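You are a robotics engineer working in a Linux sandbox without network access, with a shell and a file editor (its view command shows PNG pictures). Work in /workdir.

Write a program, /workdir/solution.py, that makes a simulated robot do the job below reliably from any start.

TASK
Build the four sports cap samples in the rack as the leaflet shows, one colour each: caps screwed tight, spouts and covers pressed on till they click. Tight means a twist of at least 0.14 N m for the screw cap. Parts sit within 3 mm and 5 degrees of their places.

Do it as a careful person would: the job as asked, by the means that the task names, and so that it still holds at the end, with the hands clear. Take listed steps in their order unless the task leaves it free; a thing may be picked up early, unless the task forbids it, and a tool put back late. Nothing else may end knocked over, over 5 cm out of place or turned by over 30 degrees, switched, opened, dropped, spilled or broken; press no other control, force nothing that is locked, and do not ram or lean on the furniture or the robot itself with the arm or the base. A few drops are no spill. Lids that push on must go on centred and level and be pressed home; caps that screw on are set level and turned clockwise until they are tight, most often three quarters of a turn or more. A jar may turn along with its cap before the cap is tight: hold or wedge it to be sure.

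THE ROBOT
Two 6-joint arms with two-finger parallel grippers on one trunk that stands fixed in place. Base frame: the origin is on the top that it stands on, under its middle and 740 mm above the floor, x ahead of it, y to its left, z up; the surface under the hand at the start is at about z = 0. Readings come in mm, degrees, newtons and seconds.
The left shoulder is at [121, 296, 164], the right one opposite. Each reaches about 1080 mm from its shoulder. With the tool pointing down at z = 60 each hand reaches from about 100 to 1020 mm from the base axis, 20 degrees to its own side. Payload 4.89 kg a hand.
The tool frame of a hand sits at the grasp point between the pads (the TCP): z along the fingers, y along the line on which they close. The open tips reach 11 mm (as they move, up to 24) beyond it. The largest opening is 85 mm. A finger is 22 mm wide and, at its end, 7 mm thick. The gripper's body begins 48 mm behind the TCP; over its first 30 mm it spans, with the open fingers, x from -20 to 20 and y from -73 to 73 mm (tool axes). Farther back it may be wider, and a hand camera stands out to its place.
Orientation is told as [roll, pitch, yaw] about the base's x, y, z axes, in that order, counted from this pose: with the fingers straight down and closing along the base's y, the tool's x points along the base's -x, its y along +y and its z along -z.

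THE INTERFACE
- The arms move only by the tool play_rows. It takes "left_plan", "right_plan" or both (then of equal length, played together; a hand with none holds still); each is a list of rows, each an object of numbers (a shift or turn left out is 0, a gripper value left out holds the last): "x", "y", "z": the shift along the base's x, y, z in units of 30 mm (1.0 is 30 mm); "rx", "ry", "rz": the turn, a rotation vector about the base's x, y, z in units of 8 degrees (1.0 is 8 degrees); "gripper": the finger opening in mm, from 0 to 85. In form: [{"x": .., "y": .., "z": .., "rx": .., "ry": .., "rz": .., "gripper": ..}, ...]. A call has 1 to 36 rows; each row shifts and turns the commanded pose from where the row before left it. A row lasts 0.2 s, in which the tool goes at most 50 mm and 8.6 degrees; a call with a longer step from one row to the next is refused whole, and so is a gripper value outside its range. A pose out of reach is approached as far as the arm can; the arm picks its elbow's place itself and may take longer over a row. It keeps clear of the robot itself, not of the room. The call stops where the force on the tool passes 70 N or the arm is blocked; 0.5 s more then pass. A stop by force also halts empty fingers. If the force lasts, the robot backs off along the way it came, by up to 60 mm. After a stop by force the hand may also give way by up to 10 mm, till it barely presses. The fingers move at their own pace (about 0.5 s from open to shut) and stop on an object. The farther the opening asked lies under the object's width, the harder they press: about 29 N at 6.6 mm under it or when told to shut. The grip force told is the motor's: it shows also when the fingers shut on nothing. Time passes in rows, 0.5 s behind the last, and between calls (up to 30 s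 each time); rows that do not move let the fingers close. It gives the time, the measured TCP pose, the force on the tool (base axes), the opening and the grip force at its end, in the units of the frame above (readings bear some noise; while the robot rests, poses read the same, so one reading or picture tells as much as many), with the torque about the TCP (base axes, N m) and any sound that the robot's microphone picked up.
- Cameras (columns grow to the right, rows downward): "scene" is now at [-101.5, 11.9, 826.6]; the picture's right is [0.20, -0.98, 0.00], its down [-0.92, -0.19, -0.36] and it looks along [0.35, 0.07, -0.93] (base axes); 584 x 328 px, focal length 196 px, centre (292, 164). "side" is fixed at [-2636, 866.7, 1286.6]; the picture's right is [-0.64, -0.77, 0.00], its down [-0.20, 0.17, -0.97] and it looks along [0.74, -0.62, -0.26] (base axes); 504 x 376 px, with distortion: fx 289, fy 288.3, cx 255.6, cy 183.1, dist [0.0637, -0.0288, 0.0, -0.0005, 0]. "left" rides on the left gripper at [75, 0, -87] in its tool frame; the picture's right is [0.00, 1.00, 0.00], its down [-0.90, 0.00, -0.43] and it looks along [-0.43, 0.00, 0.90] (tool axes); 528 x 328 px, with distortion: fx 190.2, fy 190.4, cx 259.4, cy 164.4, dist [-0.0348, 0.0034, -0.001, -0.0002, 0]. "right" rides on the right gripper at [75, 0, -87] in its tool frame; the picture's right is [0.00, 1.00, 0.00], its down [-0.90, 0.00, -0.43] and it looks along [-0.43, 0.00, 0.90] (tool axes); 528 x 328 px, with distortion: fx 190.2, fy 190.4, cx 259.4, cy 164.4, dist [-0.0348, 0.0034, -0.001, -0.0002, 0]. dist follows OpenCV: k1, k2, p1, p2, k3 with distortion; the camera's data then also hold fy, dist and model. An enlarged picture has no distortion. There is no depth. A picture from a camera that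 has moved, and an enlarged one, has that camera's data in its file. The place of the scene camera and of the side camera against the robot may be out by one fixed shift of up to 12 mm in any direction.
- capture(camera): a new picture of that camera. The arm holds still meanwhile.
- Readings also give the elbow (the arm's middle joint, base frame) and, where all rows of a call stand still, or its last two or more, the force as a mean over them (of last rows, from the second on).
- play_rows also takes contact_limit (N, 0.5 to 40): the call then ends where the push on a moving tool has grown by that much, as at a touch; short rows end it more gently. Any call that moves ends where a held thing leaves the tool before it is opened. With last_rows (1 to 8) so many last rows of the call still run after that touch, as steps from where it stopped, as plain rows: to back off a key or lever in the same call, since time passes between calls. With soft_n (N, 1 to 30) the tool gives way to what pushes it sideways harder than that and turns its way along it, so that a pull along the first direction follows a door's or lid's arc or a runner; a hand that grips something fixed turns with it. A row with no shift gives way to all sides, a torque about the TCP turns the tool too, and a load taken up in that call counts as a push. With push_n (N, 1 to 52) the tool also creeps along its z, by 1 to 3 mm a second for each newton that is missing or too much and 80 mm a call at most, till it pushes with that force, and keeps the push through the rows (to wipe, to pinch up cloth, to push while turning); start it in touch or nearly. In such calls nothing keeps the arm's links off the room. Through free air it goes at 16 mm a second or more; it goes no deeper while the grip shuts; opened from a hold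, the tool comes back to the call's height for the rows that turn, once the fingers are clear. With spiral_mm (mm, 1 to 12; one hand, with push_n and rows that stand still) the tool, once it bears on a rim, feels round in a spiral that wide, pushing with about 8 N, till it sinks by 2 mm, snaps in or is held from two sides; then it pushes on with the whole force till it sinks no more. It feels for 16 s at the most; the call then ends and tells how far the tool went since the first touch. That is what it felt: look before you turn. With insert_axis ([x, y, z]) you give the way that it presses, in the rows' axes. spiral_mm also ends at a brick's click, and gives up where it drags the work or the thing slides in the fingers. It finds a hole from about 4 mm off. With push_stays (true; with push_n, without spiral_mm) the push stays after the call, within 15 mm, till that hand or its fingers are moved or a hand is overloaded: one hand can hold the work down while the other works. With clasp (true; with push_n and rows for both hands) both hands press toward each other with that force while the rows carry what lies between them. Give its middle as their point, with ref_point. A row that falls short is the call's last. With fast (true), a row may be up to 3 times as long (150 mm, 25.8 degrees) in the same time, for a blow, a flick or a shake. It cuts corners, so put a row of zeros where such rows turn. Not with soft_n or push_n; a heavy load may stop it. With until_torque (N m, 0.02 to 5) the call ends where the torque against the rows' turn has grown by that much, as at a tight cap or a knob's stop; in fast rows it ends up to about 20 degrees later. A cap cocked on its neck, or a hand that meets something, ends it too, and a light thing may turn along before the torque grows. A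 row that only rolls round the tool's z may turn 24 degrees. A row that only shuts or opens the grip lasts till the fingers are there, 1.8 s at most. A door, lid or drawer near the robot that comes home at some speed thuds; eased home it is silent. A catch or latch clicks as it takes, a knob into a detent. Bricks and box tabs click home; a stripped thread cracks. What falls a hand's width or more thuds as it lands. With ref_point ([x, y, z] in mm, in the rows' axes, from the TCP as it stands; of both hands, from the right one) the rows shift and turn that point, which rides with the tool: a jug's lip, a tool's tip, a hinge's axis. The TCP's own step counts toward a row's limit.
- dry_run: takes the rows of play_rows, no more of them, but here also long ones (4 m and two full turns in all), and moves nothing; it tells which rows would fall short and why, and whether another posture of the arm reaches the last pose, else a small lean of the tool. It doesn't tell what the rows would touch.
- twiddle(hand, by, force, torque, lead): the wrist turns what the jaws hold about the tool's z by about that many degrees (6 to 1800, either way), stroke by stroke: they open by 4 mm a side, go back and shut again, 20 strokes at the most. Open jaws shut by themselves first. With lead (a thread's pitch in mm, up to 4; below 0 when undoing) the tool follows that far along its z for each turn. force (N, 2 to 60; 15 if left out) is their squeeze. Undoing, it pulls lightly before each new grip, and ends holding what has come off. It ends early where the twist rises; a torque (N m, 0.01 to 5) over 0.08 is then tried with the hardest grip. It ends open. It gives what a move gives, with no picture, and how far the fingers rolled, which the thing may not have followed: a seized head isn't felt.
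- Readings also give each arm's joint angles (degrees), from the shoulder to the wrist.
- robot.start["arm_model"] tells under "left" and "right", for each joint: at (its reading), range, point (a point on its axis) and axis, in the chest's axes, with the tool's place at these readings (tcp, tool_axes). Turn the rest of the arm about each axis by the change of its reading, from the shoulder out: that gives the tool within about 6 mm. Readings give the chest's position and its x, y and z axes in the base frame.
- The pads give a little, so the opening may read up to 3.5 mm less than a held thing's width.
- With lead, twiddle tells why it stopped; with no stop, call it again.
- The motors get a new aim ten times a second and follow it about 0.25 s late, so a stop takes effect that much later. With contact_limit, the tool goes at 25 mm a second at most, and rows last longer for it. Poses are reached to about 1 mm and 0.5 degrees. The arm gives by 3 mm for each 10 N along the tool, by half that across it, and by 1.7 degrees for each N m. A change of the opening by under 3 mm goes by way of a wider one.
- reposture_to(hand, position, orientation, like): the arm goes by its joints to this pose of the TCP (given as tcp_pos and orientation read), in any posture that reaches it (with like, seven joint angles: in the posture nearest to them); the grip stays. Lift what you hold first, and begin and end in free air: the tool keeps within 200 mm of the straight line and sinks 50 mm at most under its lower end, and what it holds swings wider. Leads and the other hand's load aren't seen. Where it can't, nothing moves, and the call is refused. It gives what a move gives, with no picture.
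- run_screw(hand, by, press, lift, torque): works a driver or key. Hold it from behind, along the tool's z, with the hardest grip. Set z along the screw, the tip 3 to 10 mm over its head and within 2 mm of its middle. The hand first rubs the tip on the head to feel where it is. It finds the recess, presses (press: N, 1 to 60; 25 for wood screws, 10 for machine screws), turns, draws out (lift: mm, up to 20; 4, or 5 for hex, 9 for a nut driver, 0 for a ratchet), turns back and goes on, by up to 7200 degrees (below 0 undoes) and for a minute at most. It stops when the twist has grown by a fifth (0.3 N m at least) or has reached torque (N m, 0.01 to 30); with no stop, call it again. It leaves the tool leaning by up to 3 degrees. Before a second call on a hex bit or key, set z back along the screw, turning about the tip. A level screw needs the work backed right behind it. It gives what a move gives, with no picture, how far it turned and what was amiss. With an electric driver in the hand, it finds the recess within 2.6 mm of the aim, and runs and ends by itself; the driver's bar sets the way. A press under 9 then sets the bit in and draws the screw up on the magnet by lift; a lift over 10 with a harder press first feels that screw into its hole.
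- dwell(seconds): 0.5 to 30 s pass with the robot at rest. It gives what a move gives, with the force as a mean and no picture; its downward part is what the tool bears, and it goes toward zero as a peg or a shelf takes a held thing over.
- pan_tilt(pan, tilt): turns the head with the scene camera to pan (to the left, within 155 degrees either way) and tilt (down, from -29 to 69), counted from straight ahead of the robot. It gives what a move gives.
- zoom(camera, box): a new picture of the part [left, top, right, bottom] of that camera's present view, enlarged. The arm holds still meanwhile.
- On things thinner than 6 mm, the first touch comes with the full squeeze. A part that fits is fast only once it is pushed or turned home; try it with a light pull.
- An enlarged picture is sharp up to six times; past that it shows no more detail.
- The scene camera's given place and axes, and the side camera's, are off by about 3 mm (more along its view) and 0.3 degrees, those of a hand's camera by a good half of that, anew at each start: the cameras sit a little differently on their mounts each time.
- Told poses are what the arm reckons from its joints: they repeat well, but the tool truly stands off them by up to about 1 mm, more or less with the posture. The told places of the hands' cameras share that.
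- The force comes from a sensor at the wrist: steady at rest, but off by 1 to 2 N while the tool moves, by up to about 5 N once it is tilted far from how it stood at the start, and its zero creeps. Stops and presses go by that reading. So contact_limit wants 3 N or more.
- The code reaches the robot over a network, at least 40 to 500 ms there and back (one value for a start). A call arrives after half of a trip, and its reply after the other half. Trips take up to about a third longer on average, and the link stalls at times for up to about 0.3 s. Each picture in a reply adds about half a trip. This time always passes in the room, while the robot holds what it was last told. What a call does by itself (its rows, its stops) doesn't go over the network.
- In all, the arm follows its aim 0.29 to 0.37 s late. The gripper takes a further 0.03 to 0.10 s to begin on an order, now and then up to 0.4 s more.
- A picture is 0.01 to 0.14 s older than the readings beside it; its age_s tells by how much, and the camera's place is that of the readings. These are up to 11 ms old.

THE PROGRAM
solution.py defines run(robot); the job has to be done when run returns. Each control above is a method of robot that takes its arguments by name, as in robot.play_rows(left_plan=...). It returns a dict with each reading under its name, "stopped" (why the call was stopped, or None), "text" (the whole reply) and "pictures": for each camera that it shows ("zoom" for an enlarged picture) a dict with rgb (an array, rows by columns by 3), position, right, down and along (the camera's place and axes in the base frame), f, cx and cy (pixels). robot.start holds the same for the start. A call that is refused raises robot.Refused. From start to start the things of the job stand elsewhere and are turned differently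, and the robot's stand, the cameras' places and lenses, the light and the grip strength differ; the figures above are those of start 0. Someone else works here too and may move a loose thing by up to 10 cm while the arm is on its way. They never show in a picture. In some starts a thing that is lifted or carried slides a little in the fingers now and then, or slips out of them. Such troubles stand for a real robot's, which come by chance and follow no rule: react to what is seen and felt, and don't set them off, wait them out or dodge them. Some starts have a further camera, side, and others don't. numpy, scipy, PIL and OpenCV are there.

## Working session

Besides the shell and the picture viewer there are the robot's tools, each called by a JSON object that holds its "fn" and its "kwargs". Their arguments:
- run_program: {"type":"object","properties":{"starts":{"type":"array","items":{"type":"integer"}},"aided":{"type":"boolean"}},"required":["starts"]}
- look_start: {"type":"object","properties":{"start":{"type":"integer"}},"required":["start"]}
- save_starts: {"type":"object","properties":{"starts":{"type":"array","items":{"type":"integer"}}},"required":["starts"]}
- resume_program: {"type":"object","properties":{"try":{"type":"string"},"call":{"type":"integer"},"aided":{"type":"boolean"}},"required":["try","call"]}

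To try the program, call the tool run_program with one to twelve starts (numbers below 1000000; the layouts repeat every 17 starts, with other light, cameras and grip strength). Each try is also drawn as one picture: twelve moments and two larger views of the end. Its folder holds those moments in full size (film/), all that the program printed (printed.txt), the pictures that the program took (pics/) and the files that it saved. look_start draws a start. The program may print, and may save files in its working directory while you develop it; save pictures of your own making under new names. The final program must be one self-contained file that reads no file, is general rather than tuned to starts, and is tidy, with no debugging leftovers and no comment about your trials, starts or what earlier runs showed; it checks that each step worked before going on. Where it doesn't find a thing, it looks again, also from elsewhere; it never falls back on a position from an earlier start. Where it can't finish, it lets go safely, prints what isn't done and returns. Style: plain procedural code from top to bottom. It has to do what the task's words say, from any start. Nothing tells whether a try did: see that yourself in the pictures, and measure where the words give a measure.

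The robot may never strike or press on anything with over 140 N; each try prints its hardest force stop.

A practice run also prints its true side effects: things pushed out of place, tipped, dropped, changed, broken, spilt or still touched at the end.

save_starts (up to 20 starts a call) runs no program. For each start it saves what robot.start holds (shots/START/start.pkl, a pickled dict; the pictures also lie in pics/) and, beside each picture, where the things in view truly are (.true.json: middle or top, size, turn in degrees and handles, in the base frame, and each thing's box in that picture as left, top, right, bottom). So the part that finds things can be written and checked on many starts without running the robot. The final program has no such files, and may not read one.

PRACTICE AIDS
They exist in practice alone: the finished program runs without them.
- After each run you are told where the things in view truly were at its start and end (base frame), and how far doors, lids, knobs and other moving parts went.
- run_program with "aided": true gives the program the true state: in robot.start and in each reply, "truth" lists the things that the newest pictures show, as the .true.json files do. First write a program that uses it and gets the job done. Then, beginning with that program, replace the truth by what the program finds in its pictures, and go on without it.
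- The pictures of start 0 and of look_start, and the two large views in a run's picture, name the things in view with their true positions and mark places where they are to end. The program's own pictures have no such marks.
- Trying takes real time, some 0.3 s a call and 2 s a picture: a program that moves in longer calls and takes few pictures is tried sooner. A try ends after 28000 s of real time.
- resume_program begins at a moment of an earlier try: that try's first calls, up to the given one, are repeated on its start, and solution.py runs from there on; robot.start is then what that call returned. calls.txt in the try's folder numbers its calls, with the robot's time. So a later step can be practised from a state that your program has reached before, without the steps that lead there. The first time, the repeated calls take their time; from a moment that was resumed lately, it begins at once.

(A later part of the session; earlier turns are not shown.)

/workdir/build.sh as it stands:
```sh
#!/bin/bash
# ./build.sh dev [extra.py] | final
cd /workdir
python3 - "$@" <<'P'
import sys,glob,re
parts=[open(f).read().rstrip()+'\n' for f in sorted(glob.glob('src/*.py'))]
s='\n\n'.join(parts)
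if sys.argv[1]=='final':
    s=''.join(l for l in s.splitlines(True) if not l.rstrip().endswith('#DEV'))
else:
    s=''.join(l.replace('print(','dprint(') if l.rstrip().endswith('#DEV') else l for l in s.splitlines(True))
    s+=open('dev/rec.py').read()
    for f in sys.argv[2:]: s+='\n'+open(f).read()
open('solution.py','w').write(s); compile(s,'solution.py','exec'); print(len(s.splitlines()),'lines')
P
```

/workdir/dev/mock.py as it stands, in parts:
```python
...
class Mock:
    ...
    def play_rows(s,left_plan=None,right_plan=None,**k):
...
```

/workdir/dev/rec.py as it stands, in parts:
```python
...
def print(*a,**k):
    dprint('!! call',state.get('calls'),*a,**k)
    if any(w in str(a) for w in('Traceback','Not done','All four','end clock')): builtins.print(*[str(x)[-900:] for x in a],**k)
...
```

{"fn": "run_program", "kwargs": {"starts": [361,362,363,365,366,374,375,377,381,385,386,388], "aided": false}}

```text
start 361: the program ran to its end; ended at 1245 s after 520 calls; force stops 0; side effects: none; picture: runs/035_start361/film.png
truly, at the start (base frame, mm): sample rack middle [300.0, 0.0, 21.0], turned -90.0 degrees; preform middle [334.0, 301.0, 24.0], turned -86.0 degrees; preform middle [326.0, 402.0, 24.0], turned -86.0 degrees; preform middle [338.0, 251.0, 24.0], turned -86.0 degrees; preform middle [330.0, 352.0, 24.0], turned -86.0 degrees; screw cap middle [273.0, -390.0, 17.0], turned 83.0 degrees; spout middle [287.0, -441.0, 9.0], turned 75.0 degrees; dust cover middle [392.0, -36.0, 12.0], turned 179.0 degrees; screw cap middle [162.0, -112.0, 17.0], turned 166.0 degrees; spout middle [106.0, -230.0, 9.0], turned -82.0 degrees; dust cover middle [204.0, -292.0, 12.0], turned 116.0 degrees; screw cap middle [295.0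, -269.0, 17.0], turned -122.0 degrees; spout middle [157.0, -52.0, 9.0], turned 97.0 degrees; dust cover middle [220.0, 59.0, 12.0], turned 144.0 degrees; screw cap middle [217.0, -201.0, 17.0], turned 47.0 degrees; spout middle [288.0, -202.0, 9.0], turned 6.0 degrees
truly, at the end (base frame, mm): sample rack middle [301.0, 2.0, 21.0], turned -90.0 degrees; preform middle [300.0, 101.0, 55.0], turned 131.0 degrees; preform middle [301.0, 35.0, 55.0], turned 138.0 degrees; preform middle [301.0, -31.0, 55.0], turned 12.0 degrees; preform middle [301.0, -96.0, 55.0], turned 14.0 degrees; screw cap middle [300.0, 101.0, 102.0], turned 64.0 degrees; dust cover middle [300.0, 101.0, 116.0], turned -109.0 degrees; screw cap middle [301.0, 35.0, 102.0], turned -69.0 degrees; dust cover middle [301.0, 35.0, 116.0], turned -3.0 degrees; screw cap middle [301.0, -31.0, 102.0], turned 15.0 degrees; dust cover middle [301.0, -31.0, 116.0], turned -157.0 degrees; screw cap middle [301.0, -96.0, 102.0], turned 36.0 degrees; dust cover middle [301.0, -96.0, 116.0], turned -74.0 degrees
yellow preform: stopped in row 7 (left hand): the held thing left the tool; the commanded pose is now the measured one
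yellow cap: stopped in row 12 (left hand): the held thing left the tool; the commanded pose is now the measured one
grey cap: the fingers did not get it
grey cap: things are not where they were
All four samples are built.

start 362: the program ran to its end; ended at 936 s after 443 calls; force stops 0; side effects: none; picture: runs/035_start362/film.png
truly, at the start (base frame, mm): sample rack middle [287.0, 176.0, 21.0], turned 84.0 degrees; preform middle [278.0, 430.0, 24.0], turned -79.0 degrees; preform middle [259.0, 529.0, 24.0], turned -79.0 degrees; preform middle [288.0, 381.0, 24.0], turned -79.0 degrees; preform middle [269.0, 480.0, 24.0], turned -79.0 degrees; screw cap middle [370.0, 14.0, 17.0], turned 22.0 degrees; spout middle [405.0, -107.0, 9.0], turned 13.0 degrees; dust cover middle [196.0, 68.0, 12.0], turned 23.0 degrees; screw cap middle [311.0, -171.0, 17.0], turned 163.0 degrees; dust cover middle [345.0, -75.0, 12.0], turned -155.0 degrees; screw cap middle [292.0, -288.0, 17.0], turned 145.0 degrees; dust cover middle [382.0, 176.0, 12.0], turned -49.0 degrees; screw cap middle [88.0, -214.0, 17.0], turned -43.0 degrees; dust cover middle [450.0, 147.0, 12.0], turned -59.0 degrees; leaflet middle [614.0, 228.0, 133.0], turned -85.0 degrees
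truly, at the end (base frame, mm): sample rack middle [287.0, 179.0, 21.0], turned 83.0 degrees; preform middle [275.0, 81.0, 55.0], turned 61.0 degrees; preform middle [283.0, 146.0, 55.0], turned -37.0 degrees; preform middle [290.0, 212.0, 55.0], turned 22.0 degrees; preform middle [298.0, 278.0, 55.0], turned 158.0 degrees; screw cap middle [275.0, 81.0, 102.0], turned -4.0 degrees; dust cover middle [276.0, 81.0, 116.0], turned 7.0 degrees; screw cap middle [283.0, 146.0, 102.0], turned 131.0 degrees; dust cover middle [283.0, 146.0, 116.0], turned -51.0 degrees; screw cap middle [290.0, 212.0, 102.0], turned 175.0 degrees; dust cover middle [290.0, 212.0, 116.0], turned -5.0 degrees; screw cap middle [298.0, 278.0, 102.0], turned -59.0 degrees; dust cover middle [298.0, 278.0, 116.0], turned 55.0 degrees
All four samples are built.

start 363: the program ran to its end; ended at 1107 s after 478 calls; force stops 0; side effects: none; picture: runs/035_start363/film.png
truly, at the start (base frame, mm): sample rack middle [413.0, 169.0, 21.0], turned 88.0 degrees; preform middle [204.0, 159.0, 24.0], turned -59.0 degrees; preform middle [151.0, 245.0, 24.0], turned -59.0 degrees; preform middle [230.0, 116.0, 24.0], turned -59.0 degrees; preform middle [177.0, 203.0, 24.0], turned -59.0 degrees; screw cap middle [309.0, -334.0, 17.0], turned -68.0 degrees; dust cover middle [339.0, -251.0, 12.0], turned -17.0 degrees; screw cap middle [303.0, -160.0, 17.0], turned 132.0 degrees; spout middle [226.0, -23.0, 9.0], turned 129.0 degrees; dust cover middle [361.0, -83.0, 12.0], turned -167.0 degrees; screw cap middle [330.0, 172.0, 17.0], turned -42.0 degrees; dust cover middle [410.0, -468.0, 12.0], turned 54.0 degrees; screw cap middle [171.0, -345.0, 17.0], turned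 2.0 degrees; spout middle [245.0, -390.0, 9.0], turned 103.0 degrees; dust cover middle [383.0, -183.0, 12.0], turned 171.0 degrees; leaflet middle [579.0, -105.0, 133.0], turned -84.0 degrees
truly, at the end (base frame, mm): sample rack middle [412.0, 167.0, 21.0], turned 88.0 degrees; preform middle [408.0, 68.0, 55.0], turned 148.0 degrees; preform middle [411.0, 134.0, 55.0], turned -33.0 degrees; preform middle [414.0, 200.0, 55.0], turned 13.0 degrees; preform middle [416.0, 266.0, 55.0], turned -106.0 degrees; screw cap middle [408.0, 68.0, 102.0], turned -78.0 degrees; dust cover middle [408.0, 68.0, 116.0], turned 39.0 degrees; screw cap middle [411.0, 134.0, 102.0], turned -86.0 degrees; dust cover middle [411.0, 134.0, 116.0], turned 180.0 degrees; screw cap middle [414.0, 200.0, 102.0], turned -119.0 degrees; dust cover middle [414.0, 200.0, 116.0], turned -58.0 degrees; screw cap middle [416.0, 266.0, 102.0], turned -15.0 degrees; dust cover middle [416.0, 266.0, 116.0], turned 69.0 degrees
blue cap: the fingers did not get it
blue cap: things are not where they were
All four samples are built.

start 365: the program ran to its end; ended at 995 s after 467 calls; force stops 0; side effects: none; picture: runs/035_start365/film.png
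truly, at the start (base frame, mm): sample rack middle [371.0, 213.0, 21.0], turned -37.0 degrees; preform middle [266.0, 428.0, 24.0], turned -58.0 degrees; preform middle [213.0, 514.0, 24.0], turned -58.0 degrees; preform middle [292.0, 385.0, 24.0], turned -58.0 degrees; preform middle [239.0, 471.0, 24.0], turned -58.0 degrees; screw cap middle [172.0, -171.0, 17.0], turned 93.0 degrees; dust cover middle [214.0, 62.0, 12.0], turned -179.0 degrees; screw cap middle [322.0, -22.0, 17.0], turned 7.0 degrees; dust cover middle [42.0, -112.0, 12.0], turned -148.0 degrees; screw cap middle [188.0, 206.0, 17.0], turned 1.0 degrees; dust cover middle [453.0, 29.0, 12.0], turned -7.0 degrees; screw cap middle [160.0, 79.0, 17.0], turned 112.0 degrees; dust cover middle [347.0, -207.0, 12.0], turned 46.0 degrees; leaflet middle [643.0, 103.0, 133.0], turned -97.0 degrees
truly, at the end (base frame, mm): sample rack middle [370.0, 215.0, 21.0], turned -37.0 degrees; preform middle [291.0, 276.0, 55.0], turned 94.0 degrees; preform middle [343.0, 235.0, 55.0], turned 161.0 degrees; preform middle [396.0, 195.0, 55.0], turned -170.0 degrees; preform middle [449.0, 156.0, 55.0], turned 28.0 degrees; screw cap middle [291.0, 276.0, 102.0], turned 160.0 degrees; dust cover middle [291.0, 276.0, 116.0], turned -176.0 degrees; screw cap middle [343.0, 235.0, 102.0], turned 151.0 degrees; dust cover middle [343.0, 235.0, 116.0], turned 55.0 degrees; screw cap middle [396.0, 195.0, 102.0], turned -111.0 degrees; dust cover middle [396.0, 195.0, 116.0], turned 46.0 degrees; screw cap middle [449.0, 156.0, 102.0], turned -22.0 degrees; dust cover middle [449.0, 156.0, 116.0], turned 168.0 degrees
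grey cap: the fingers did not get it
grey cap: things are not where they were
All four samples are built.

start 366: the program ran to its end; ended at 1214 s after 552 calls; force stops 0; side effects: none; picture: runs/035_start366/film.png
truly, at the start (base frame, mm): sample rack middle [310.0, 13.0, 21.0], turned -90.0 degrees; preform middle [277.0, 362.0, 24.0], turned -85.0 degrees; preform middle [269.0, 463.0, 24.0], turned -85.0 degrees; preform middle [281.0, 312.0, 24.0], turned -85.0 degrees; preform middle [273.0, 413.0, 24.0], turned -85.0 degrees; screw cap middle [230.0, -10.0, 17.0], turned 122.0 degrees; spout middle [422.0, -275.0, 9.0], turned -35.0 degrees; dust cover middle [236.0, 119.0, 12.0], turned -124.0 degrees; dust cover middle [222.0, -83.0, 12.0], turned -70.0 degrees; spout middle [377.0, 13.0, 9.0], turned 100.0 degrees; screw cap middle [125.0, 43.0, 17.0], turned -46.0 degrees; dust cover middle [380.0, -133.0, 12.0], turned 158.0 degrees; leaflet middle [599.0, 122.0, 133.0], turned -82.0 degrees
truly, at the end (base frame, mm): sample rack middle [310.0, 11.0, 21.0], turned -90.0 degrees; preform middle [311.0, 110.0, 55.0], turned 133.0 degrees; preform middle [310.0, 44.0, 55.0], turned 136.0 degrees; preform middle [309.0, -22.0, 55.0], turned 9.0 degrees; preform middle [310.0, -88.0, 55.0], turned -143.0 degrees; spout middle [311.0, 110.0, 113.0], turned -23.0 degrees; dust cover middle [311.0, 110.0, 116.0], turned -145.0 degrees; screw cap middle [310.0, 44.0, 102.0], turned 134.0 degrees; dust cover middle [310.0, 44.0, 116.0], turned 1.0 degrees; screw cap middle [309.0, -22.0, 102.0], turned 2.0 degrees; spout middle [309.0, -22.0, 113.0], turned 71.0 degrees; dust cover middle [309.0, -22.0, 116.0], turned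 -17.0 degrees; screw cap middle [310.0, -88.0, 102.0], turned 59.0 degrees; dust cover middle [310.0, -88.0, 116.0], turned -149.0 degrees
yellow preform: stopped in row 7 (left hand): the held thing left the tool; the commanded pose is now the measured one
yellow preform: stopped in row 1 (left hand): the held thing left the tool; the commanded pose is now the measured one
grey spout: the fingers did not get it
grey spout: things are not where they were
All four samples are built.

start 374: the program ran to its end; ended at 1213 s after 525 calls; force stops 0; side effects: none; picture: runs/035_start374/film.png
truly, at the start (base frame, mm): sample rack middle [118.0, 186.0, 21.0], turned -13.0 degrees; preform middle [270.0, 347.0, 24.0], turned -105.0 degrees; preform middle [296.0, 444.0, 24.0], turned -105.0 degrees; preform middle [257.0, 298.0, 24.0], turned -105.0 degrees; preform middle [283.0, 396.0, 24.0], turned -105.0 degrees; screw cap middle [386.0, -98.0, 17.0], turned 77.0 degrees; spout middle [326.0, -300.0, 9.0], turned -43.0 degrees; dust cover middle [272.0, 45.0, 12.0], turned -68.0 degrees; screw cap middle [222.0, -347.0, 17.0], turned -154.0 degrees; spout middle [385.0, 57.0, 9.0], turned -61.0 degrees; dust cover middle [181.0, -78.0, 12.0], turned -126.0 degrees; screw cap middle [257.0, -34.0, 17.0], turned 123.0 degrees; spout middle [343.0, 66.0, 9.0], turned 102.0 degrees; dust cover middle [43.0, -107.0, 12.0], turned -49.0 degrees; screw cap middle [386.0, -232.0, 17.0], turned 17.0 degrees; dust cover middle [104.0, -61.0, 12.0], turned -7.0 degrees
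truly, at the end (base frame, mm): sample rack middle [113.0, 188.0, 21.0], turned -13.0 degrees; preform middle [16.0, 210.0, 55.0], turned 171.0 degrees; preform middle [81.0, 196.0, 55.0], turned -57.0 degrees; preform middle [145.0, 180.0, 55.0], turned -167.0 degrees; preform middle [209.0, 166.0, 55.0], turned 56.0 degrees; screw cap middle [16.0, 210.0, 102.0], turned 64.0 degrees; dust cover middle [16.0, 210.0, 116.0], turned 8.0 degrees; screw cap middle [81.0, 196.0, 102.0], turned -20.0 degrees; spout middle [81.0, 196.0, 113.0], turned -103.0 degrees; dust cover middle [81.0, 196.0, 116.0], turned 12.0 degrees; screw cap middle [145.0, 180.0, 102.0], turned -28.0 degrees; spout middle [145.0, 180.0, 113.0], turned -43.0 degrees; dust cover middle [145.0, 180.0, 116.0], turned 179.0 degrees; screw cap middle [209.0, 166.0, 102.0], turned 89.0 degrees; dust cover middle [209.0, 166.0, 116.0], turned -40.0 degrees
red spout: the fingers did not get it
red spout: things are not where they were
All four samples are built.

start 375: the program ran to its end; ended at 1288 s after 619 calls; force stops 0; side effects: none; picture: runs/035_start375/film.png
truly, at the start (base frame, mm): sample rack middle [195.0, 134.0, 21.0], turned -17.0 degrees; preform middle [260.0, 346.0, 24.0], turned -105.0 degrees; preform middle [287.0, 443.0, 24.0], turned -105.0 degrees; preform middle [247.0, 297.0, 24.0], turned -105.0 degrees; preform middle [274.0, 395.0, 24.0], turned -105.0 degrees; screw cap middle [315.0, -114.0, 17.0], turned 39.0 degrees; dust cover middle [383.0, -366.0, 12.0], turned 70.0 degrees; screw cap middle [245.0, -120.0, 17.0], turned -65.0 degrees; spout middle [174.0, -179.0, 9.0], turned -15.0 degrees; dust cover middle [494.0, -227.0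, 12.0], turned 121.0 degrees; screw cap middle [415.0, 108.0, 17.0], turned -101.0 degrees; dust cover middle [354.0, -182.0, 12.0], turned 133.0 degrees; screw cap middle [292.0, -251.0, 17.0], turned 140.0 degrees; spout middle [55.0, -165.0, 9.0], turned -177.0 degrees; dust cover middle [138.0, -309.0, 12.0], turned 143.0 degrees; leaflet middle [627.0, 67.0, 133.0], turned -92.0 degrees
truly, at the end (base frame, mm): sample rack middle [194.0, 134.0, 21.0], turned -17.0 degrees; preform middle [100.0, 164.0, 55.0], turned -91.0 degrees; preform middle [163.0, 144.0, 55.0], turned 110.0 degrees; preform middle [289.0, 105.0, 55.0], turned 151.0 degrees; dust cover middle [100.0, 164.0, 116.0], turned -17.0 degrees; screw cap middle [163.0, 144.0, 102.0], turned 85.0 degrees; dust cover middle [163.0, 144.0, 116.0], turned 15.0 degrees; screw cap middle [226.0, 124.0, 102.0], turned 137.0 degrees; dust cover middle [226.0, 124.0, 116.0], turned 167.0 degrees; screw cap middle [289.0, 105.0, 102.0], turned 16.0 degrees; dust cover middle [289.0, 105.0, 116.0], turned -25.0 degrees
red cap: stopped in row 1 (left hand): the held thing left the tool; the commanded pose is now the measured one
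red cap: the fingers did not get it
red cap: things are not where they were
red cap: the fingers did not get it
red cap: the fingers did not get it
red cap: things are not where they were
red cap: the fingers did not get it
red cap: the fingers did not get it
red cap: things are not where they were
red cover: things are not where they were
All four samples are built.

start 377: the program ran to its end; ended at 1084 s after 484 calls; force stops 0; side effects: none; picture: runs/035_start377/film.png
truly, at the start (base frame, mm): sample rack middle [359.0, 180.0, 21.0], turned -111.0 degrees; preform middle [220.0, 556.0, 24.0], turned -69.0 degrees; preform middle [238.0, 510.0, 24.0], turned -69.0 degrees; dust cover middle [353.0, -120.0, 12.0], turned -49.0 degrees; spout middle [478.0, -148.0, 9.0], turned 9.0 degrees; screw cap middle [342.0, -64.0, 17.0], turned -7.0 degrees; dust cover middle [426.0, -92.0, 12.0], turned -68.0 degrees; leaflet middle [613.0, 133.0, 133.0], turned -90.0 degrees
truly, at the end (base frame, mm): sample rack middle [359.0, 181.0, 21.0], turned -111.0 degrees; preform middle [394.0, 274.0, 55.0], turned -155.0 degrees; preform middle [371.0, 212.0, 55.0], turned 162.0 degrees; preform middle [348.0, 151.0, 55.0], turned 175.0 degrees; screw cap middle [394.0, 274.0, 102.0], turned -150.0 degrees; dust cover middle [394.0, 274.0, 116.0], turned 97.0 degrees; screw cap middle [371.0, 212.0, 102.0], turned 7.0 degrees; dust cover middle [371.0, 212.0, 116.0], turned -27.0 degrees; spout middle [348.0, 151.0, 113.0], turned 51.0 degrees; screw cap middle [324.0, 89.0, 102.0], turned 140.0 degrees; dust cover middle [324.0, 89.0, 116.0], turned -18.0 degrees
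yellow spout: it had slid in the fingers
red spout: the fingers did not get it
red spout: things are not where they were
All four samples are built.

start 381: the program ran to its end; ended at 1142 s after 501 calls; force stops 0; side effects: none; picture: runs/035_start381/film.png
truly, at the start (base frame, mm): sample rack middle [243.0, 203.0, 21.0], turned 7.0 degrees; preform middle [420.0, 387.0, 24.0], turned -73.0 degrees; preform middle [391.0, 484.0, 24.0], turned -73.0 degrees; preform middle [434.0, 340.0, 24.0], turned -73.0 degrees; preform middle [405.0, 436.0, 24.0], turned -73.0 degrees; screw cap middle [374.0, 116.0, 17.0], turned -6.0 degrees; dust cover middle [421.0, 246.0, 12.0], turned -83.0 degrees; screw cap middle [330.0, 45.0, 17.0], turned 68.0 degrees; spout middle [522.0, -19.0, 9.0], turned 97.0 degrees; screw cap middle [398.0, -354.0, 17.0], turned -137.0 degrees; spout middle [401.0, -150.0, 9.0], turned -44.0 degrees; dust cover middle [300.0, -12.0, 12.0], turned 63.0 degrees; leaflet middle [645.0, 221.0, 133.0], turned -87.0 degrees; preform cradle middle [414.0, 412.0, 12.0], turned -73.0 degrees
truly, at the end (base frame, mm): sample rack middle [243.0, 203.0, 21.0], turned 7.0 degrees; preform middle [144.0, 191.0, 55.0], turned -54.0 degrees; preform middle [210.0, 199.0, 55.0], turned 78.0 degrees; preform middle [275.0, 207.0, 55.0], turned 123.0 degrees; preform middle [340.0, 216.0, 55.0], turned 144.0 degrees; screw cap middle [144.0, 191.0, 102.0], turned 72.0 degrees; dust cover middle [144.0, 191.0, 116.0], turned 13.0 degrees; screw cap middle [210.0, 199.0, 102.0], turned 175.0 degrees; dust cover middle [210.0, 199.0, 116.0], turned -77.0 degrees; screw cap middle [275.0, 207.0, 102.0], turned -160.0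 degrees; spout middle [275.0, 207.0, 113.0], turned 94.0 degrees; dust cover middle [275.0, 207.0, 116.0], turned -35.0 degrees; screw cap middle [340.0, 216.0, 102.0], turned -68.0 degrees; dust cover middle [340.0, 216.0, 116.0], turned -180.0 degrees
blue spout: the fingers did not get it
blue spout: things are not where they were
grey spout: stopped in row 23 (left hand): the held thing left the tool; the commanded pose is now the measured one
All four samples are built.

start 385: the program ran to its end; ended at 1382 s after 631 calls; force stops 0; side effects: none; picture: runs/035_start385/film.png
truly, at the start (base frame, mm): sample rack middle [263.0, 267.0, 21.0], turned 3.0 degrees; preform middle [354.0, 437.0, 24.0], turned -56.0 degrees; preform middle [297.0, 520.0, 24.0], turned -56.0 degrees; preform middle [382.0, 395.0, 24.0], turned -56.0 degrees; preform middle [325.0, 479.0, 24.0], turned -56.0 degrees; screw cap middle [19.0, -173.0, 17.0], turned -93.0 degrees; spout middle [191.0, -324.0, 9.0], turned 167.0 degrees; dust cover middle [228.0, 138.0, 12.0], turned -131.0 degrees; screw cap middle [417.0, -112.0, 17.0], turned 115.0 degrees; spout middle [279.0, -133.0, 9.0], turned 125.0 degrees; dust cover middle [302.0, 108.0, 12.0], turned 71.0 degrees; screw cap middle [379.0, 134.0, 17.0], turned -45.0 degrees; spout middle [149.0, 47.0, 9.0], turned -137.0 degrees; dust cover middle [362.0, -232.0, 12.0], turned 129.0 degrees; screw cap middle [71.0, -80.0, 17.0], turned 49.0 degrees; spout middle [376.0, 58.0, 9.0], turned -142.0 degrees
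truly, at the end (base frame, mm): sample rack middle [262.0, 268.0, 21.0], turned 3.0 degrees; preform middle [163.0, 262.0, 55.0], turned -13.0 degrees; preform middle [229.0, 265.0, 55.0], turned -91.0 degrees; preform middle [295.0, 270.0, 55.0], turned -17.0 degrees; preform middle [360.0, 274.0, 55.0], turned 169.0 degrees; screw cap middle [163.0, 262.0, 102.0], turned 124.0 degrees; dust cover middle [163.0, 262.0, 116.0], turned -58.0 degrees; screw cap middle [229.0, 265.0, 102.0], turned -94.0 degrees; dust cover middle [229.0, 265.0, 116.0], turned 152.0 degrees; screw cap middle [295.0, 270.0, 102.0], turned 88.0 degrees; dust cover middle [294.0, 270.0, 117.0], turned -91.0 degrees; screw cap middle [360.0, 274.0, 102.0], turned -18.0 degrees; spout middle [360.0, 274.0, 113.0], turned -80.0 degrees; dust cover middle [360.0, 274.0, 116.0], turned -59.0 degrees
red preform: it is not in its slot
blue preform: it is not in its slot
yellow cap: the fingers did not get it
yellow cap: things are not where they were
blue cap: it had slid in the fingers
All four samples are built.

start 386: the program ran to its end; ended at 897 s after 457 calls; force stops 0; side effects: none; picture: runs/035_start386/film.png
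truly, at the start (base frame, mm): sample rack middle [140.0, 130.0, 21.0], turned 169.0 degrees; preform middle [260.0, 314.0, 24.0], turned -62.0 degrees; preform middle [212.0, 404.0, 24.0], turned -62.0 degrees; preform middle [283.0, 270.0, 24.0], turned -62.0 degrees; preform middle [236.0, 359.0, 24.0], turned -62.0 degrees; screw cap middle [311.0, -1.0, 17.0], turned 0.0 degrees; spout middle [331.0, -65.0, 9.0], turned 13.0 degrees; dust cover middle [470.0, 32.0, 12.0], turned -163.0 degrees; screw cap middle [394.0, -100.0, 17.0], turned -48.0 degrees; dust cover middle [381.0, -333.0, 12.0], turned -39.0 degrees; screw cap middle [74.0, -160.0, 17.0], turned 67.0 degrees; dust cover middle [395.0, 10.0, 12.0], turned 7.0 degrees; screw cap middle [87.0, -69.0, 17.0], turned 66.0 degrees; spout middle [209.0, -303.0, 9.0], turned -39.0 degrees; leaflet middle [634.0, 49.0, 133.0], turned -89.0 degrees; preform cradle middle [249.0, 337.0, 12.0], turned -62.0 degrees
truly, at the end (base frame, mm): sample rack middle [139.0, 130.0, 21.0], turned 169.0 degrees; preform middle [236.0, 112.0, 55.0], turned 121.0 degrees; preform middle [171.0, 124.0, 55.0], turned 125.0 degrees; preform middle [106.0, 136.0, 55.0], turned -90.0 degrees; preform middle [42.0, 149.0, 55.0], turned -85.0 degrees; screw cap middle [236.0, 112.0, 102.0], turned -69.0 degrees; spout middle [236.0, 112.0, 113.0], turned 102.0 degrees; dust cover middle [236.0, 112.0, 116.0], turned -123.0 degrees; screw cap middle [171.0, 124.0, 102.0], turned 73.0 degrees; dust cover middle [171.0, 124.0, 116.0], turned -179.0 degrees; screw cap middle [106.0, 136.0, 102.0], turned -172.0 degrees; dust cover middle [106.0, 136.0, 116.0], turned 96.0 degrees; screw cap middle [42.0, 149.0, 102.0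], turned 34.0 degrees; dust cover middle [42.0, 149.0, 116.0], turned 114.0 degrees
All four samples are built.

start 388: the program ran to its end; ended at 1089 s after 497 calls; force stops 0; side effects: none; picture: runs/035_start388/film.png
truly, at the start (base frame, mm): sample rack middle [227.0, 64.0, 21.0], turned -91.0 degrees; preform middle [379.0, 388.0, 24.0], turned -63.0 degrees; preform middle [333.0, 477.0, 24.0], turned -63.0 degrees; preform middle [402.0, 343.0, 24.0], turned -63.0 degrees; preform middle [356.0, 433.0, 24.0], turned -63.0 degrees; screw cap middle [340.0, 88.0, 17.0], turned -6.0 degrees; dust cover middle [285.0, -120.0, 12.0], turned 109.0 degrees; screw cap middle [150.0, -198.0, 17.0], turned 93.0 degrees; spout middle [334.0, 195.0, 9.0], turned 113.0 degrees; dust cover middle [397.0, 2.0, 12.0], turned -37.0 degrees; screw cap middle [41.0, -233.0, 17.0], turned -93.0 degrees; dust cover middle [272.0, -178.0, 12.0], turned 118.0 degrees; screw cap middle [301.0, -47.0, 17.0], turned -171.0 degrees; dust cover middle [291.0, 31.0, 12.0], turned 87.0 degrees; leaflet middle [551.0, 3.0, 133.0], turned -89.0 degrees; preform cradle middle [369.0, 411.0, 12.0], turned -63.0 degrees
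truly, at the end (base frame, mm): sample rack middle [227.0, 64.0, 21.0], turned -91.0 degrees; preform middle [229.0, 163.0, 55.0], turned 155.0 degrees; preform middle [228.0, 96.0, 55.0], turned 136.0 degrees; preform middle [225.0, 31.0, 55.0], turned 75.0 degrees; preform middle [225.0, -35.0, 55.0], turned 46.0 degrees; screw cap middle [229.0, 163.0, 102.0], turned -30.0 degrees; dust cover middle [229.0, 163.0, 116.0], turned 137.0 degrees; screw cap middle [228.0, 96.0, 102.0], turned -132.0 degrees; dust cover middle [228.0, 96.0, 116.0], turned 31.0 degrees; screw cap middle [225.0, 31.0, 102.0], turned 48.0 degrees; dust cover middle [225.0, 31.0, 116.0], turned 147.0 degrees; screw cap middle [225.0, -35.0, 102.0], turned 9.0 degrees; dust cover middle [225.0, -35.0, 116.0], turned 57.0 degrees
yellow preform: stopped in row 7 (left hand): the held thing left the tool; the commanded pose is now the measured one
All four samples are built.
```

```bash
cd /workdir; head -c 1500 runs/035_start388/calls.txt; echo; ls runs/035_start388 runs/035_start388/pics | head -30; for s in 361 362 363 365 366 374 375 377 381 385 386 388; do echo $s $(grep -c snap runs/035_start$s/calls.txt) $(grep -c "torque grew" runs/035_start$s/calls.txt); done
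```

```text
1 1.4 s play_rows
2 2.8 s play_rows
3 10.8 s play_rows
4 14.5 s play_rows
5 15.5 s play_rows
6 15.8 s zoom
7 21.0 s play_rows
8 22.0 s play_rows
9 22.2 s zoom
10 25.4 s play_rows
11 26.5 s play_rows
12 26.7 s zoom
13 30.5 s play_rows
14 31.5 s play_rows
15 31.7 s zoom
16 40.0 s play_rows
17 44.3 s play_rows
18 53.3 s play_rows
19 60.2 s play_rows
20 61.2 s play_rows
21 61.5 s zoom
22 68.3 s play_rows
23 69.3 s play_rows
24 69.5 s zoom
25 103.5 s play_rows
26 104.5 s play_rows
27 104.7 s zoom
28 108.5 s play_rows
29 109.6 s play_rows
30 109.8 s zoom
31 118.0 s play_rows
32 119.0 s play_rows
33 119.3 s zoom
34 128.9 s play_rows
35 129.9 s play_rows
36 130.1 s zoom
37 132.7 s play_rows
38 136.2 s play_rows
39 138.0 s play_rows
40 140.2 s play_rows
41 141.3 s play_rows
42 147.0 s play_rows
43 148.0 s play_rows
44 148.2 s zoom
45 149.6 s play_rows
46 151.0 s play_rows
47 152.5 s play_rows
48 153.9 s play_rows
49 159.6 s play_rows
50 160.8 s play_rows
51 162.4 s play_rows
52 163.9 s play_rows
53 164.9 s play_rows
54 165.1 s zoom
55 171.4 s play_rows
56 172.5 s play_rows
57 172.7 s zoom
58 175.3 s play_rows
59 178.7 s play_rows
60 179.9 s play_rows
61 182.2 s play_rows
62 189.3 s play_rows
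63 190.4 s play_rows
64 190.6 s zoom
65 192.0 s play_rows
66 193.4 s play_rows
67 194.9 s play_rows
68 200.3 s play_rows
69 201.9 s play_rows
70 203.6 s play_rows
71 205.0 s play_rows
72 206.1 s play_rows
73 206.3 s zoom
74 214.7 s play_rows
75 215.8 s play_rows
76 216.0 s zoom
77 218.3 s play_row
runs/035_start388:
calls.txt
film
film.png
pics
printed.txt
solution.py

runs/035_start388/pics:
000_left.json
000_left.png
000_right.json
000_right.png
000_scene.json
000_scene.png
000_side.json
000_side.png
007_zoom.json
007_zoom.png
011_zoom.json
011_zoom.png
015_zoom.json
015_zoom.png
019_zoom.json
019_zoom.png
028_zoom.json
028_zoom.png
032_zoom.json
032_zoom.png
036_zoom.json
361 0 0
362 0 0
363 0 0
365 0 0
366 0 0
374 0 0
375 0 0
377 0 0
381 0 0
385 0 0
386 0 0
388 0 0
```

View /workdir/runs/035_start385/film.png

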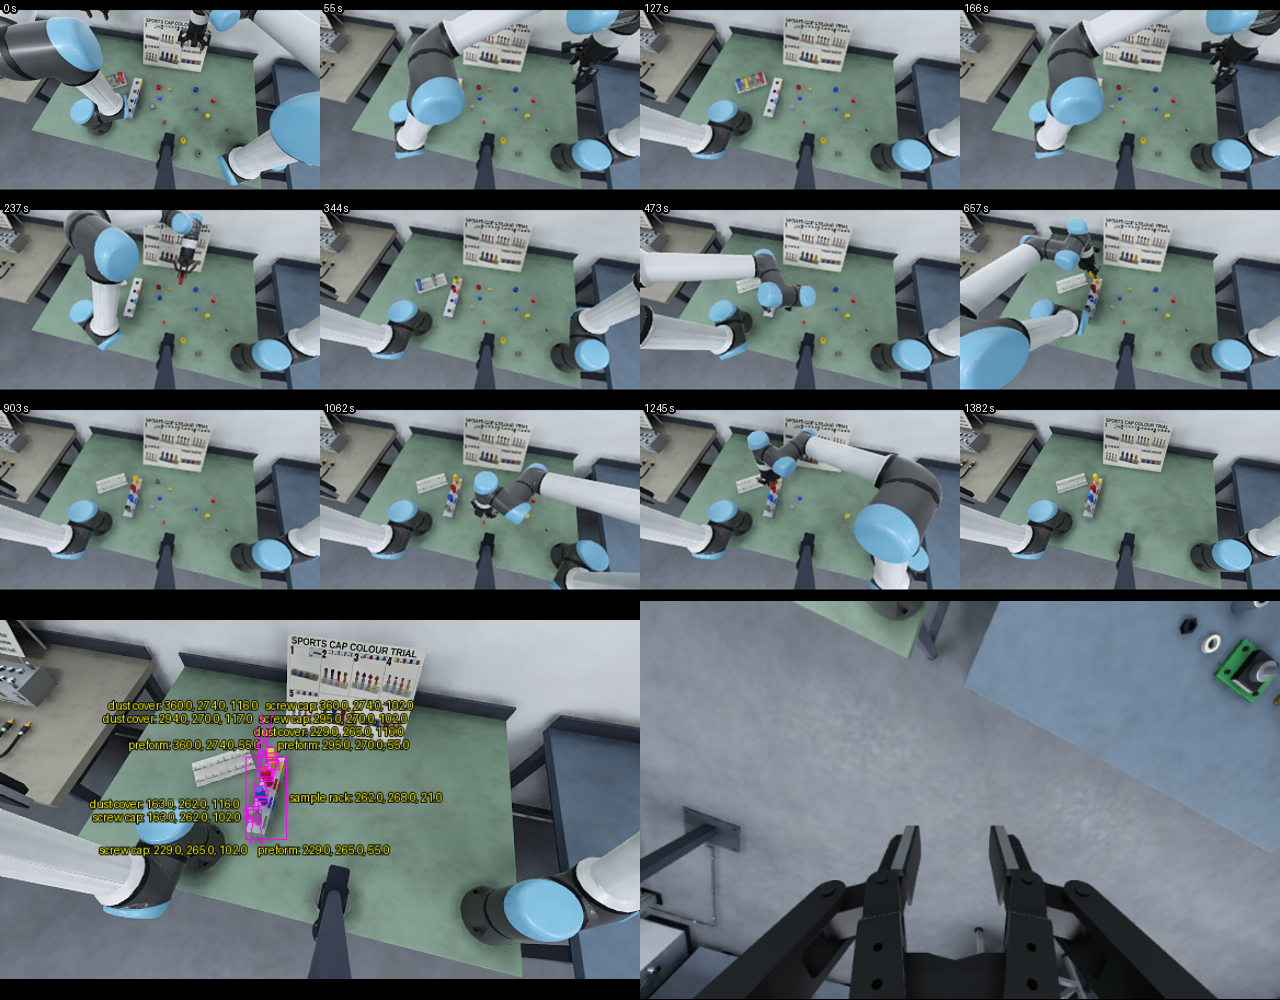

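```bash
cd /workdir && awk '$2>1150' runs/035_start385/calls.txt | tr '\n' ';' | sed 's/ s play_rows//g'; echo; ls runs/035_start385/pics | grep png | tail -16 | tr '\n' ' '; cat runs/035_start385/pics/$(ls runs/035_start385/pics | grep json | tail -1)
```

```text
509 1150.9;510 1151.0 s zoom;511 1153.1;512 1155.8;513 1157.0;514 1159.0;515 1159.9;516 1165.0;517 1166.0;518 1167.7;519 1170.8;520 1172.0;521 1173.3;522 1175.0;523 1180.5;524 1188.5;525 1193.7;526 1194.7;527 1194.8 s zoom;528 1196.8;529 1199.6;530 1200.7;531 1202.7;532 1203.7;533 1207.1;534 1208.0;535 1208.2 s zoom;536 1209.3;537 1210.3;538 1211.7;539 1213.0;540 1218.0;541 1219.4;542 1220.5;543 1222.1;544 1223.1;545 1223.2 s zoom;546 1229.0;547 1230.0;548 1230.1 s zoom;549 1232.1;550 1234.9;551 1236.7;552 1238.7;553 1239.6;554 1244.6;555 1245.6;556 1245.7 s zoom;557 1246.9;558 1247.9;559 1249.2;560 1254.6;561 1256.0;562 1257.1;563 1258.7;564 1259.7;565 1259.8 s zoom;566 1264.5;567 1265.5;568 1265.6 s zoom;569 1267.6;570 1270.3;571 1272.2;572 1274.1;573 1275.1;574 1279.3;575 1280.2;576 1280.4 s zoom;577 1281.5;578 1282.5;579 1283.9;580 1285.3;581 1286.7;582 1292.2;583 1293.8;584 1295.0;585 1296.5;586 1297.5;587 1297.6 s zoom;588 1302.3;589 1303.2;590 1303.4 s zoom;591 1305.4;592 1308.1;593 1309.9;594 1311.9;595 1312.9;596 1316.3;597 1317.2;598 1317.4 s zoom;599 1318.5;600 1319.5;601 1320.9;602 1322.2;603 1323.6;604 1329.0;605 1330.3;606 1331.7;607 1333.3;608 1334.2;609 1334.4 s zoom;610 1337.9;611 1338.9;612 1339.0 s zoom;613 1341.0;614 1343.8;615 1345.6;616 1347.6;617 1348.5;618 1351.7;619 1352.7;620 1352.8 s zoom;621 1354.0;622 1354.9;623 1356.3;624 1361.6;625 1363.0;626 1364.6;627 1366.1;628 1367.1;629 1367.2 s zoom;630 1375.4;631 1382.0;
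560_zoom.png 578_zoom.png 586_zoom.png 596_zoom.png 599_zoom.png 608_zoom.png 617_zoom.png 620_zoom.png 628_zoom.png 639_zoom.png 642_zoom.png 651_zoom.png 662_zoom.png 665_zoom.png 673_zoom.png 682_zoom.png {"position": [233.6, 278.1, 262.1], "right": [0.2344, -0.9721, -0.0058], "down": [-0.8817, -0.2151, 0.4198], "along": [-0.4093, -0.0933, -0.9076], "f": 579.4, "cx": 261.0, "cy": 153.4, "age_s": 0.097}
```

```bash
cd /workdir && cat > solution.py <<'E'
def show(tag, r):
    print(tag, {k: r.get(k) for k in ("stopped", "heard", "right_tcp_pos", "right_orientation", "right_ft_force", "right_opening", "left_opening")})
def truth(robot):
    r = robot.capture(camera="scene")
    for t in r.get("truth", []):
        if t["centre"][2] > 50 and abs(t["centre"][0] - 295) < 12: print("  ", t["name"], t["centre"], t.get("tilt"))
    r = robot.capture(camera="right")
    for t in r.get("truth", []):
        if t["centre"][2] > 50 and abs(t["centre"][0] - 295) < 80: print("  ", t["name"], t["centre"], t.get("tilt"))
def run(robot):
    show("start", robot.start)
    truth(robot)
    r = robot.play_rows(right_plan=[{"z": -0.04}] * 5, contact_limit=25)
    show("more", r)
    truth(robot)
E
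```

```text
(no output)
```

{"fn": "resume_program", "kwargs": {"try": "035_start385", "call": 560, "aided": true}}

```text
start 385: the program ran to its end; ended at 1257 s after 5 calls; force stops 0; side effects: sc red cap is still touched; sc red cover is still touched; picture: runs/036_start385/film.png
truly, at the start (base frame, mm): sample rack middle [263.0, 267.0, 21.0], turned 3.0 degrees; preform middle [354.0, 437.0, 24.0], turned -56.0 degrees; preform middle [297.0, 520.0, 24.0], turned -56.0 degrees; preform middle [382.0, 395.0, 24.0], turned -56.0 degrees; preform middle [325.0, 479.0, 24.0], turned -56.0 degrees; screw cap middle [19.0, -173.0, 17.0], turned -93.0 degrees; spout middle [191.0, -324.0, 9.0], turned 167.0 degrees; dust cover middle [228.0, 138.0, 12.0], turned -131.0 degrees; screw cap middle [417.0, -112.0, 17.0], turned 115.0 degrees; spout middle [279.0, -133.0, 9.0], turned 125.0 degrees; dust cover middle [302.0, 108.0, 12.0], turned 71.0 degrees; screw cap middle [379.0, 134.0, 17.0], turned -45.0 degrees; spout middle [149.0, 47.0, 9.0], turned -137.0 degrees; dust cover middle [362.0, -232.0, 12.0], turned 129.0 degrees; screw cap middle [71.0, -80.0, 17.0], turned 49.0 degrees; spout middle [376.0, 58.0, 9.0], turned -142.0 degrees
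truly, at the end (base frame, mm): sample rack middle [262.0, 268.0, 21.0], turned 3.0 degrees; preform middle [162.0, 262.0, 55.0], turned -13.0 degrees; preform middle [228.0, 266.0, 55.0], turned -90.0 degrees; preform middle [295.0, 270.0, 54.0], turned -17.0 degrees; preform middle [361.0, 274.0, 55.0], turned 170.0 degrees; screw cap middle [162.0, 262.0, 102.0], turned 124.0 degrees; spout middle [162.0, 262.0, 113.0], turned 30.0 degrees; dust cover middle [228.0, 138.0, 12.0], turned -131.0 degrees; screw cap middle [228.0, 266.0, 102.0], turned -93.0 degrees; spout middle [228.0, 266.0, 113.0], turned -162.0 degrees; dust cover middle [302.0, 108.0, 12.0], turned 71.0 degrees; screw cap middle [295.0, 271.0, 102.0], turned 88.0 degrees; dust cover middle [295.0, 270.0, 116.0], turned -91.0 degrees; screw cap middle [361.0, 274.0, 102.0], turned -17.0 degrees; spout middle [361.0, 274.0, 113.0], turned -79.0 degrees; preform cradle middle [343.0, 456.0, 12.0], turned -55.0 degrees
start {'stopped': None, 'heard': 'snap', 'right_tcp_pos': [294.1, 270.4, 127.4], 'right_orientation': [0.0, 0.3, -136.6], 'right_ft_force': [-0.7, -1.3, 7.3], 'right_opening': 26.8, 'left_opening': 31.2}
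   preform [295.0, 270.0, 54.0] 0
   screw cap [295.0, 271.0, 102.0] 0
   dust cover [294.0, 271.0, 116.0] 0
   preform [228.0, 266.0, 55.0] 0
   preform [295.0, 270.0, 54.0] 0
   preform [361.0, 274.0, 55.0] 0
   screw cap [228.0, 266.0, 102.0] 0
   spout [228.0, 266.0, 113.0] 0
   screw cap [295.0, 271.0, 102.0] 0
   dust cover [294.0, 271.0, 116.0] 0
   screw cap [361.0, 274.0, 102.0] 0
   spout [361.0, 274.0, 113.0] 0
more {'stopped': None, 'heard': None, 'right_tcp_pos': [294.5, 270.3, 127.1], 'right_orientation': [-0.1, 0.4, -136.6], 'right_ft_force': [-1.1, -1.4, 17.5], 'right_opening': 26.8, 'left_opening': 31.2}
   preform [295.0, 270.0, 54.0] 0
   screw cap [295.0, 271.0, 102.0] 0
   dust cover [295.0, 270.0, 116.0] 0
   preform [228.0, 266.0, 55.0] 0
   preform [295.0, 270.0, 54.0] 0
   preform [361.0, 274.0, 55.0] 0
   screw cap [228.0, 266.0, 102.0] 0
   spout [228.0, 266.0, 113.0] 0
   screw cap [295.0, 271.0, 102.0] 0
   dust cover [295.0, 270.0, 116.0] 0
   screw cap [361.0, 274.0, 102.0] 0
   spout [361.0, 274.0, 113.0] 0
```

```bash
cd /workdir && ./build.sh final && cmp solution.py runs/035_start385/solution.py && echo same; ls runs/035_start385/pics | grep zoom.png | head -32 | tr '\n' ' '; echo; awk '$4=="zoom" && $2<420' runs/035_start385/calls.txt | tr '\n' ';'; cat mont.py
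```

```text
1874 lines
same
007_zoom.png 011_zoom.png 015_zoom.png 018_zoom.png 027_zoom.png 031_zoom.png 035_zoom.png 039_zoom.png 043_zoom.png 047_zoom.png 052_zoom.png 056_zoom.png 059_zoom.png 063_zoom.png 070_zoom.png 074_zoom.png 078_zoom.png 095_zoom.png 105_zoom.png 117_zoom.png 121_zoom.png 129_zoom.png 139_zoom.png 142_zoom.png 147_zoom.png 150_zoom.png 153_zoom.png 156_zoom.png 162_zoom.png 166_zoom.png 169_zoom.png 186_zoom.png 
6 13.0 s zoom;9 19.2 s zoom;12 23.4 s zoom;15 28.1 s zoom;21 55.7 s zoom;24 63.5 s zoom;27 97.2 s zoom;30 106.4 s zoom;33 111.2 s zoom;36 119.4 s zoom;40 132.7 s zoom;43 138.9 s zoom;46 143.1 s zoom;49 147.8 s zoom;54 166.6 s zoom;57 174.4 s zoom;60 191.2 s zoom;75 223.6 s zoom;83 244.3 s zoom;94 261.6 s zoom;97 269.7 s zoom;104 285.2 s zoom;113 300.1 s zoom;116 307.3 s zoom;120 320.7 s zoom;123 326.9 s zoom;126 331.0 s zoom;129 335.8 s zoom;134 354.8 s zoom;137 362.6 s zoom;140 378.3 s zoom;155 411.9 s zoom;import sys
from PIL import Image, ImageDraw
def mont(files,out,cols=3,scale=1.0,label=True):
    ims=[Image.open(f).convert('RGB') for f in files]
    ims=[im.resize((int(im.width*scale),int(im.height*scale)),Image.LANCZOS) for im in ims]
    w=max(i.width for i in ims);h=max(i.height for i in ims)
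    rows=(len(ims)+cols-1)//cols
    W=Image.new('RGB',(w*cols,h*rows))
    for j,im in enumerate(ims):
        if label: ImageDraw.Draw(im).text((2,2),files[j].split('/')[-1],fill=(255,0,255))
        W.paste(im,((j%cols)*w,(j//cols)*h))
    W.save(out)
if __name__=='__main__':
    mont(sys.argv[4:],sys.argv[1],int(sys.argv[2]),float(sys.argv[3]))
```

```bash
cd /workdir && P=runs/035_start385/pics; python3 mont.py pics/m.png 3 0.8 $P/043_zoom.png $P/047_zoom.png $P/078_zoom.png $P/139_zoom.png $P/142_zoom.png $P/169_zoom.png
```

```text
(no output)
```

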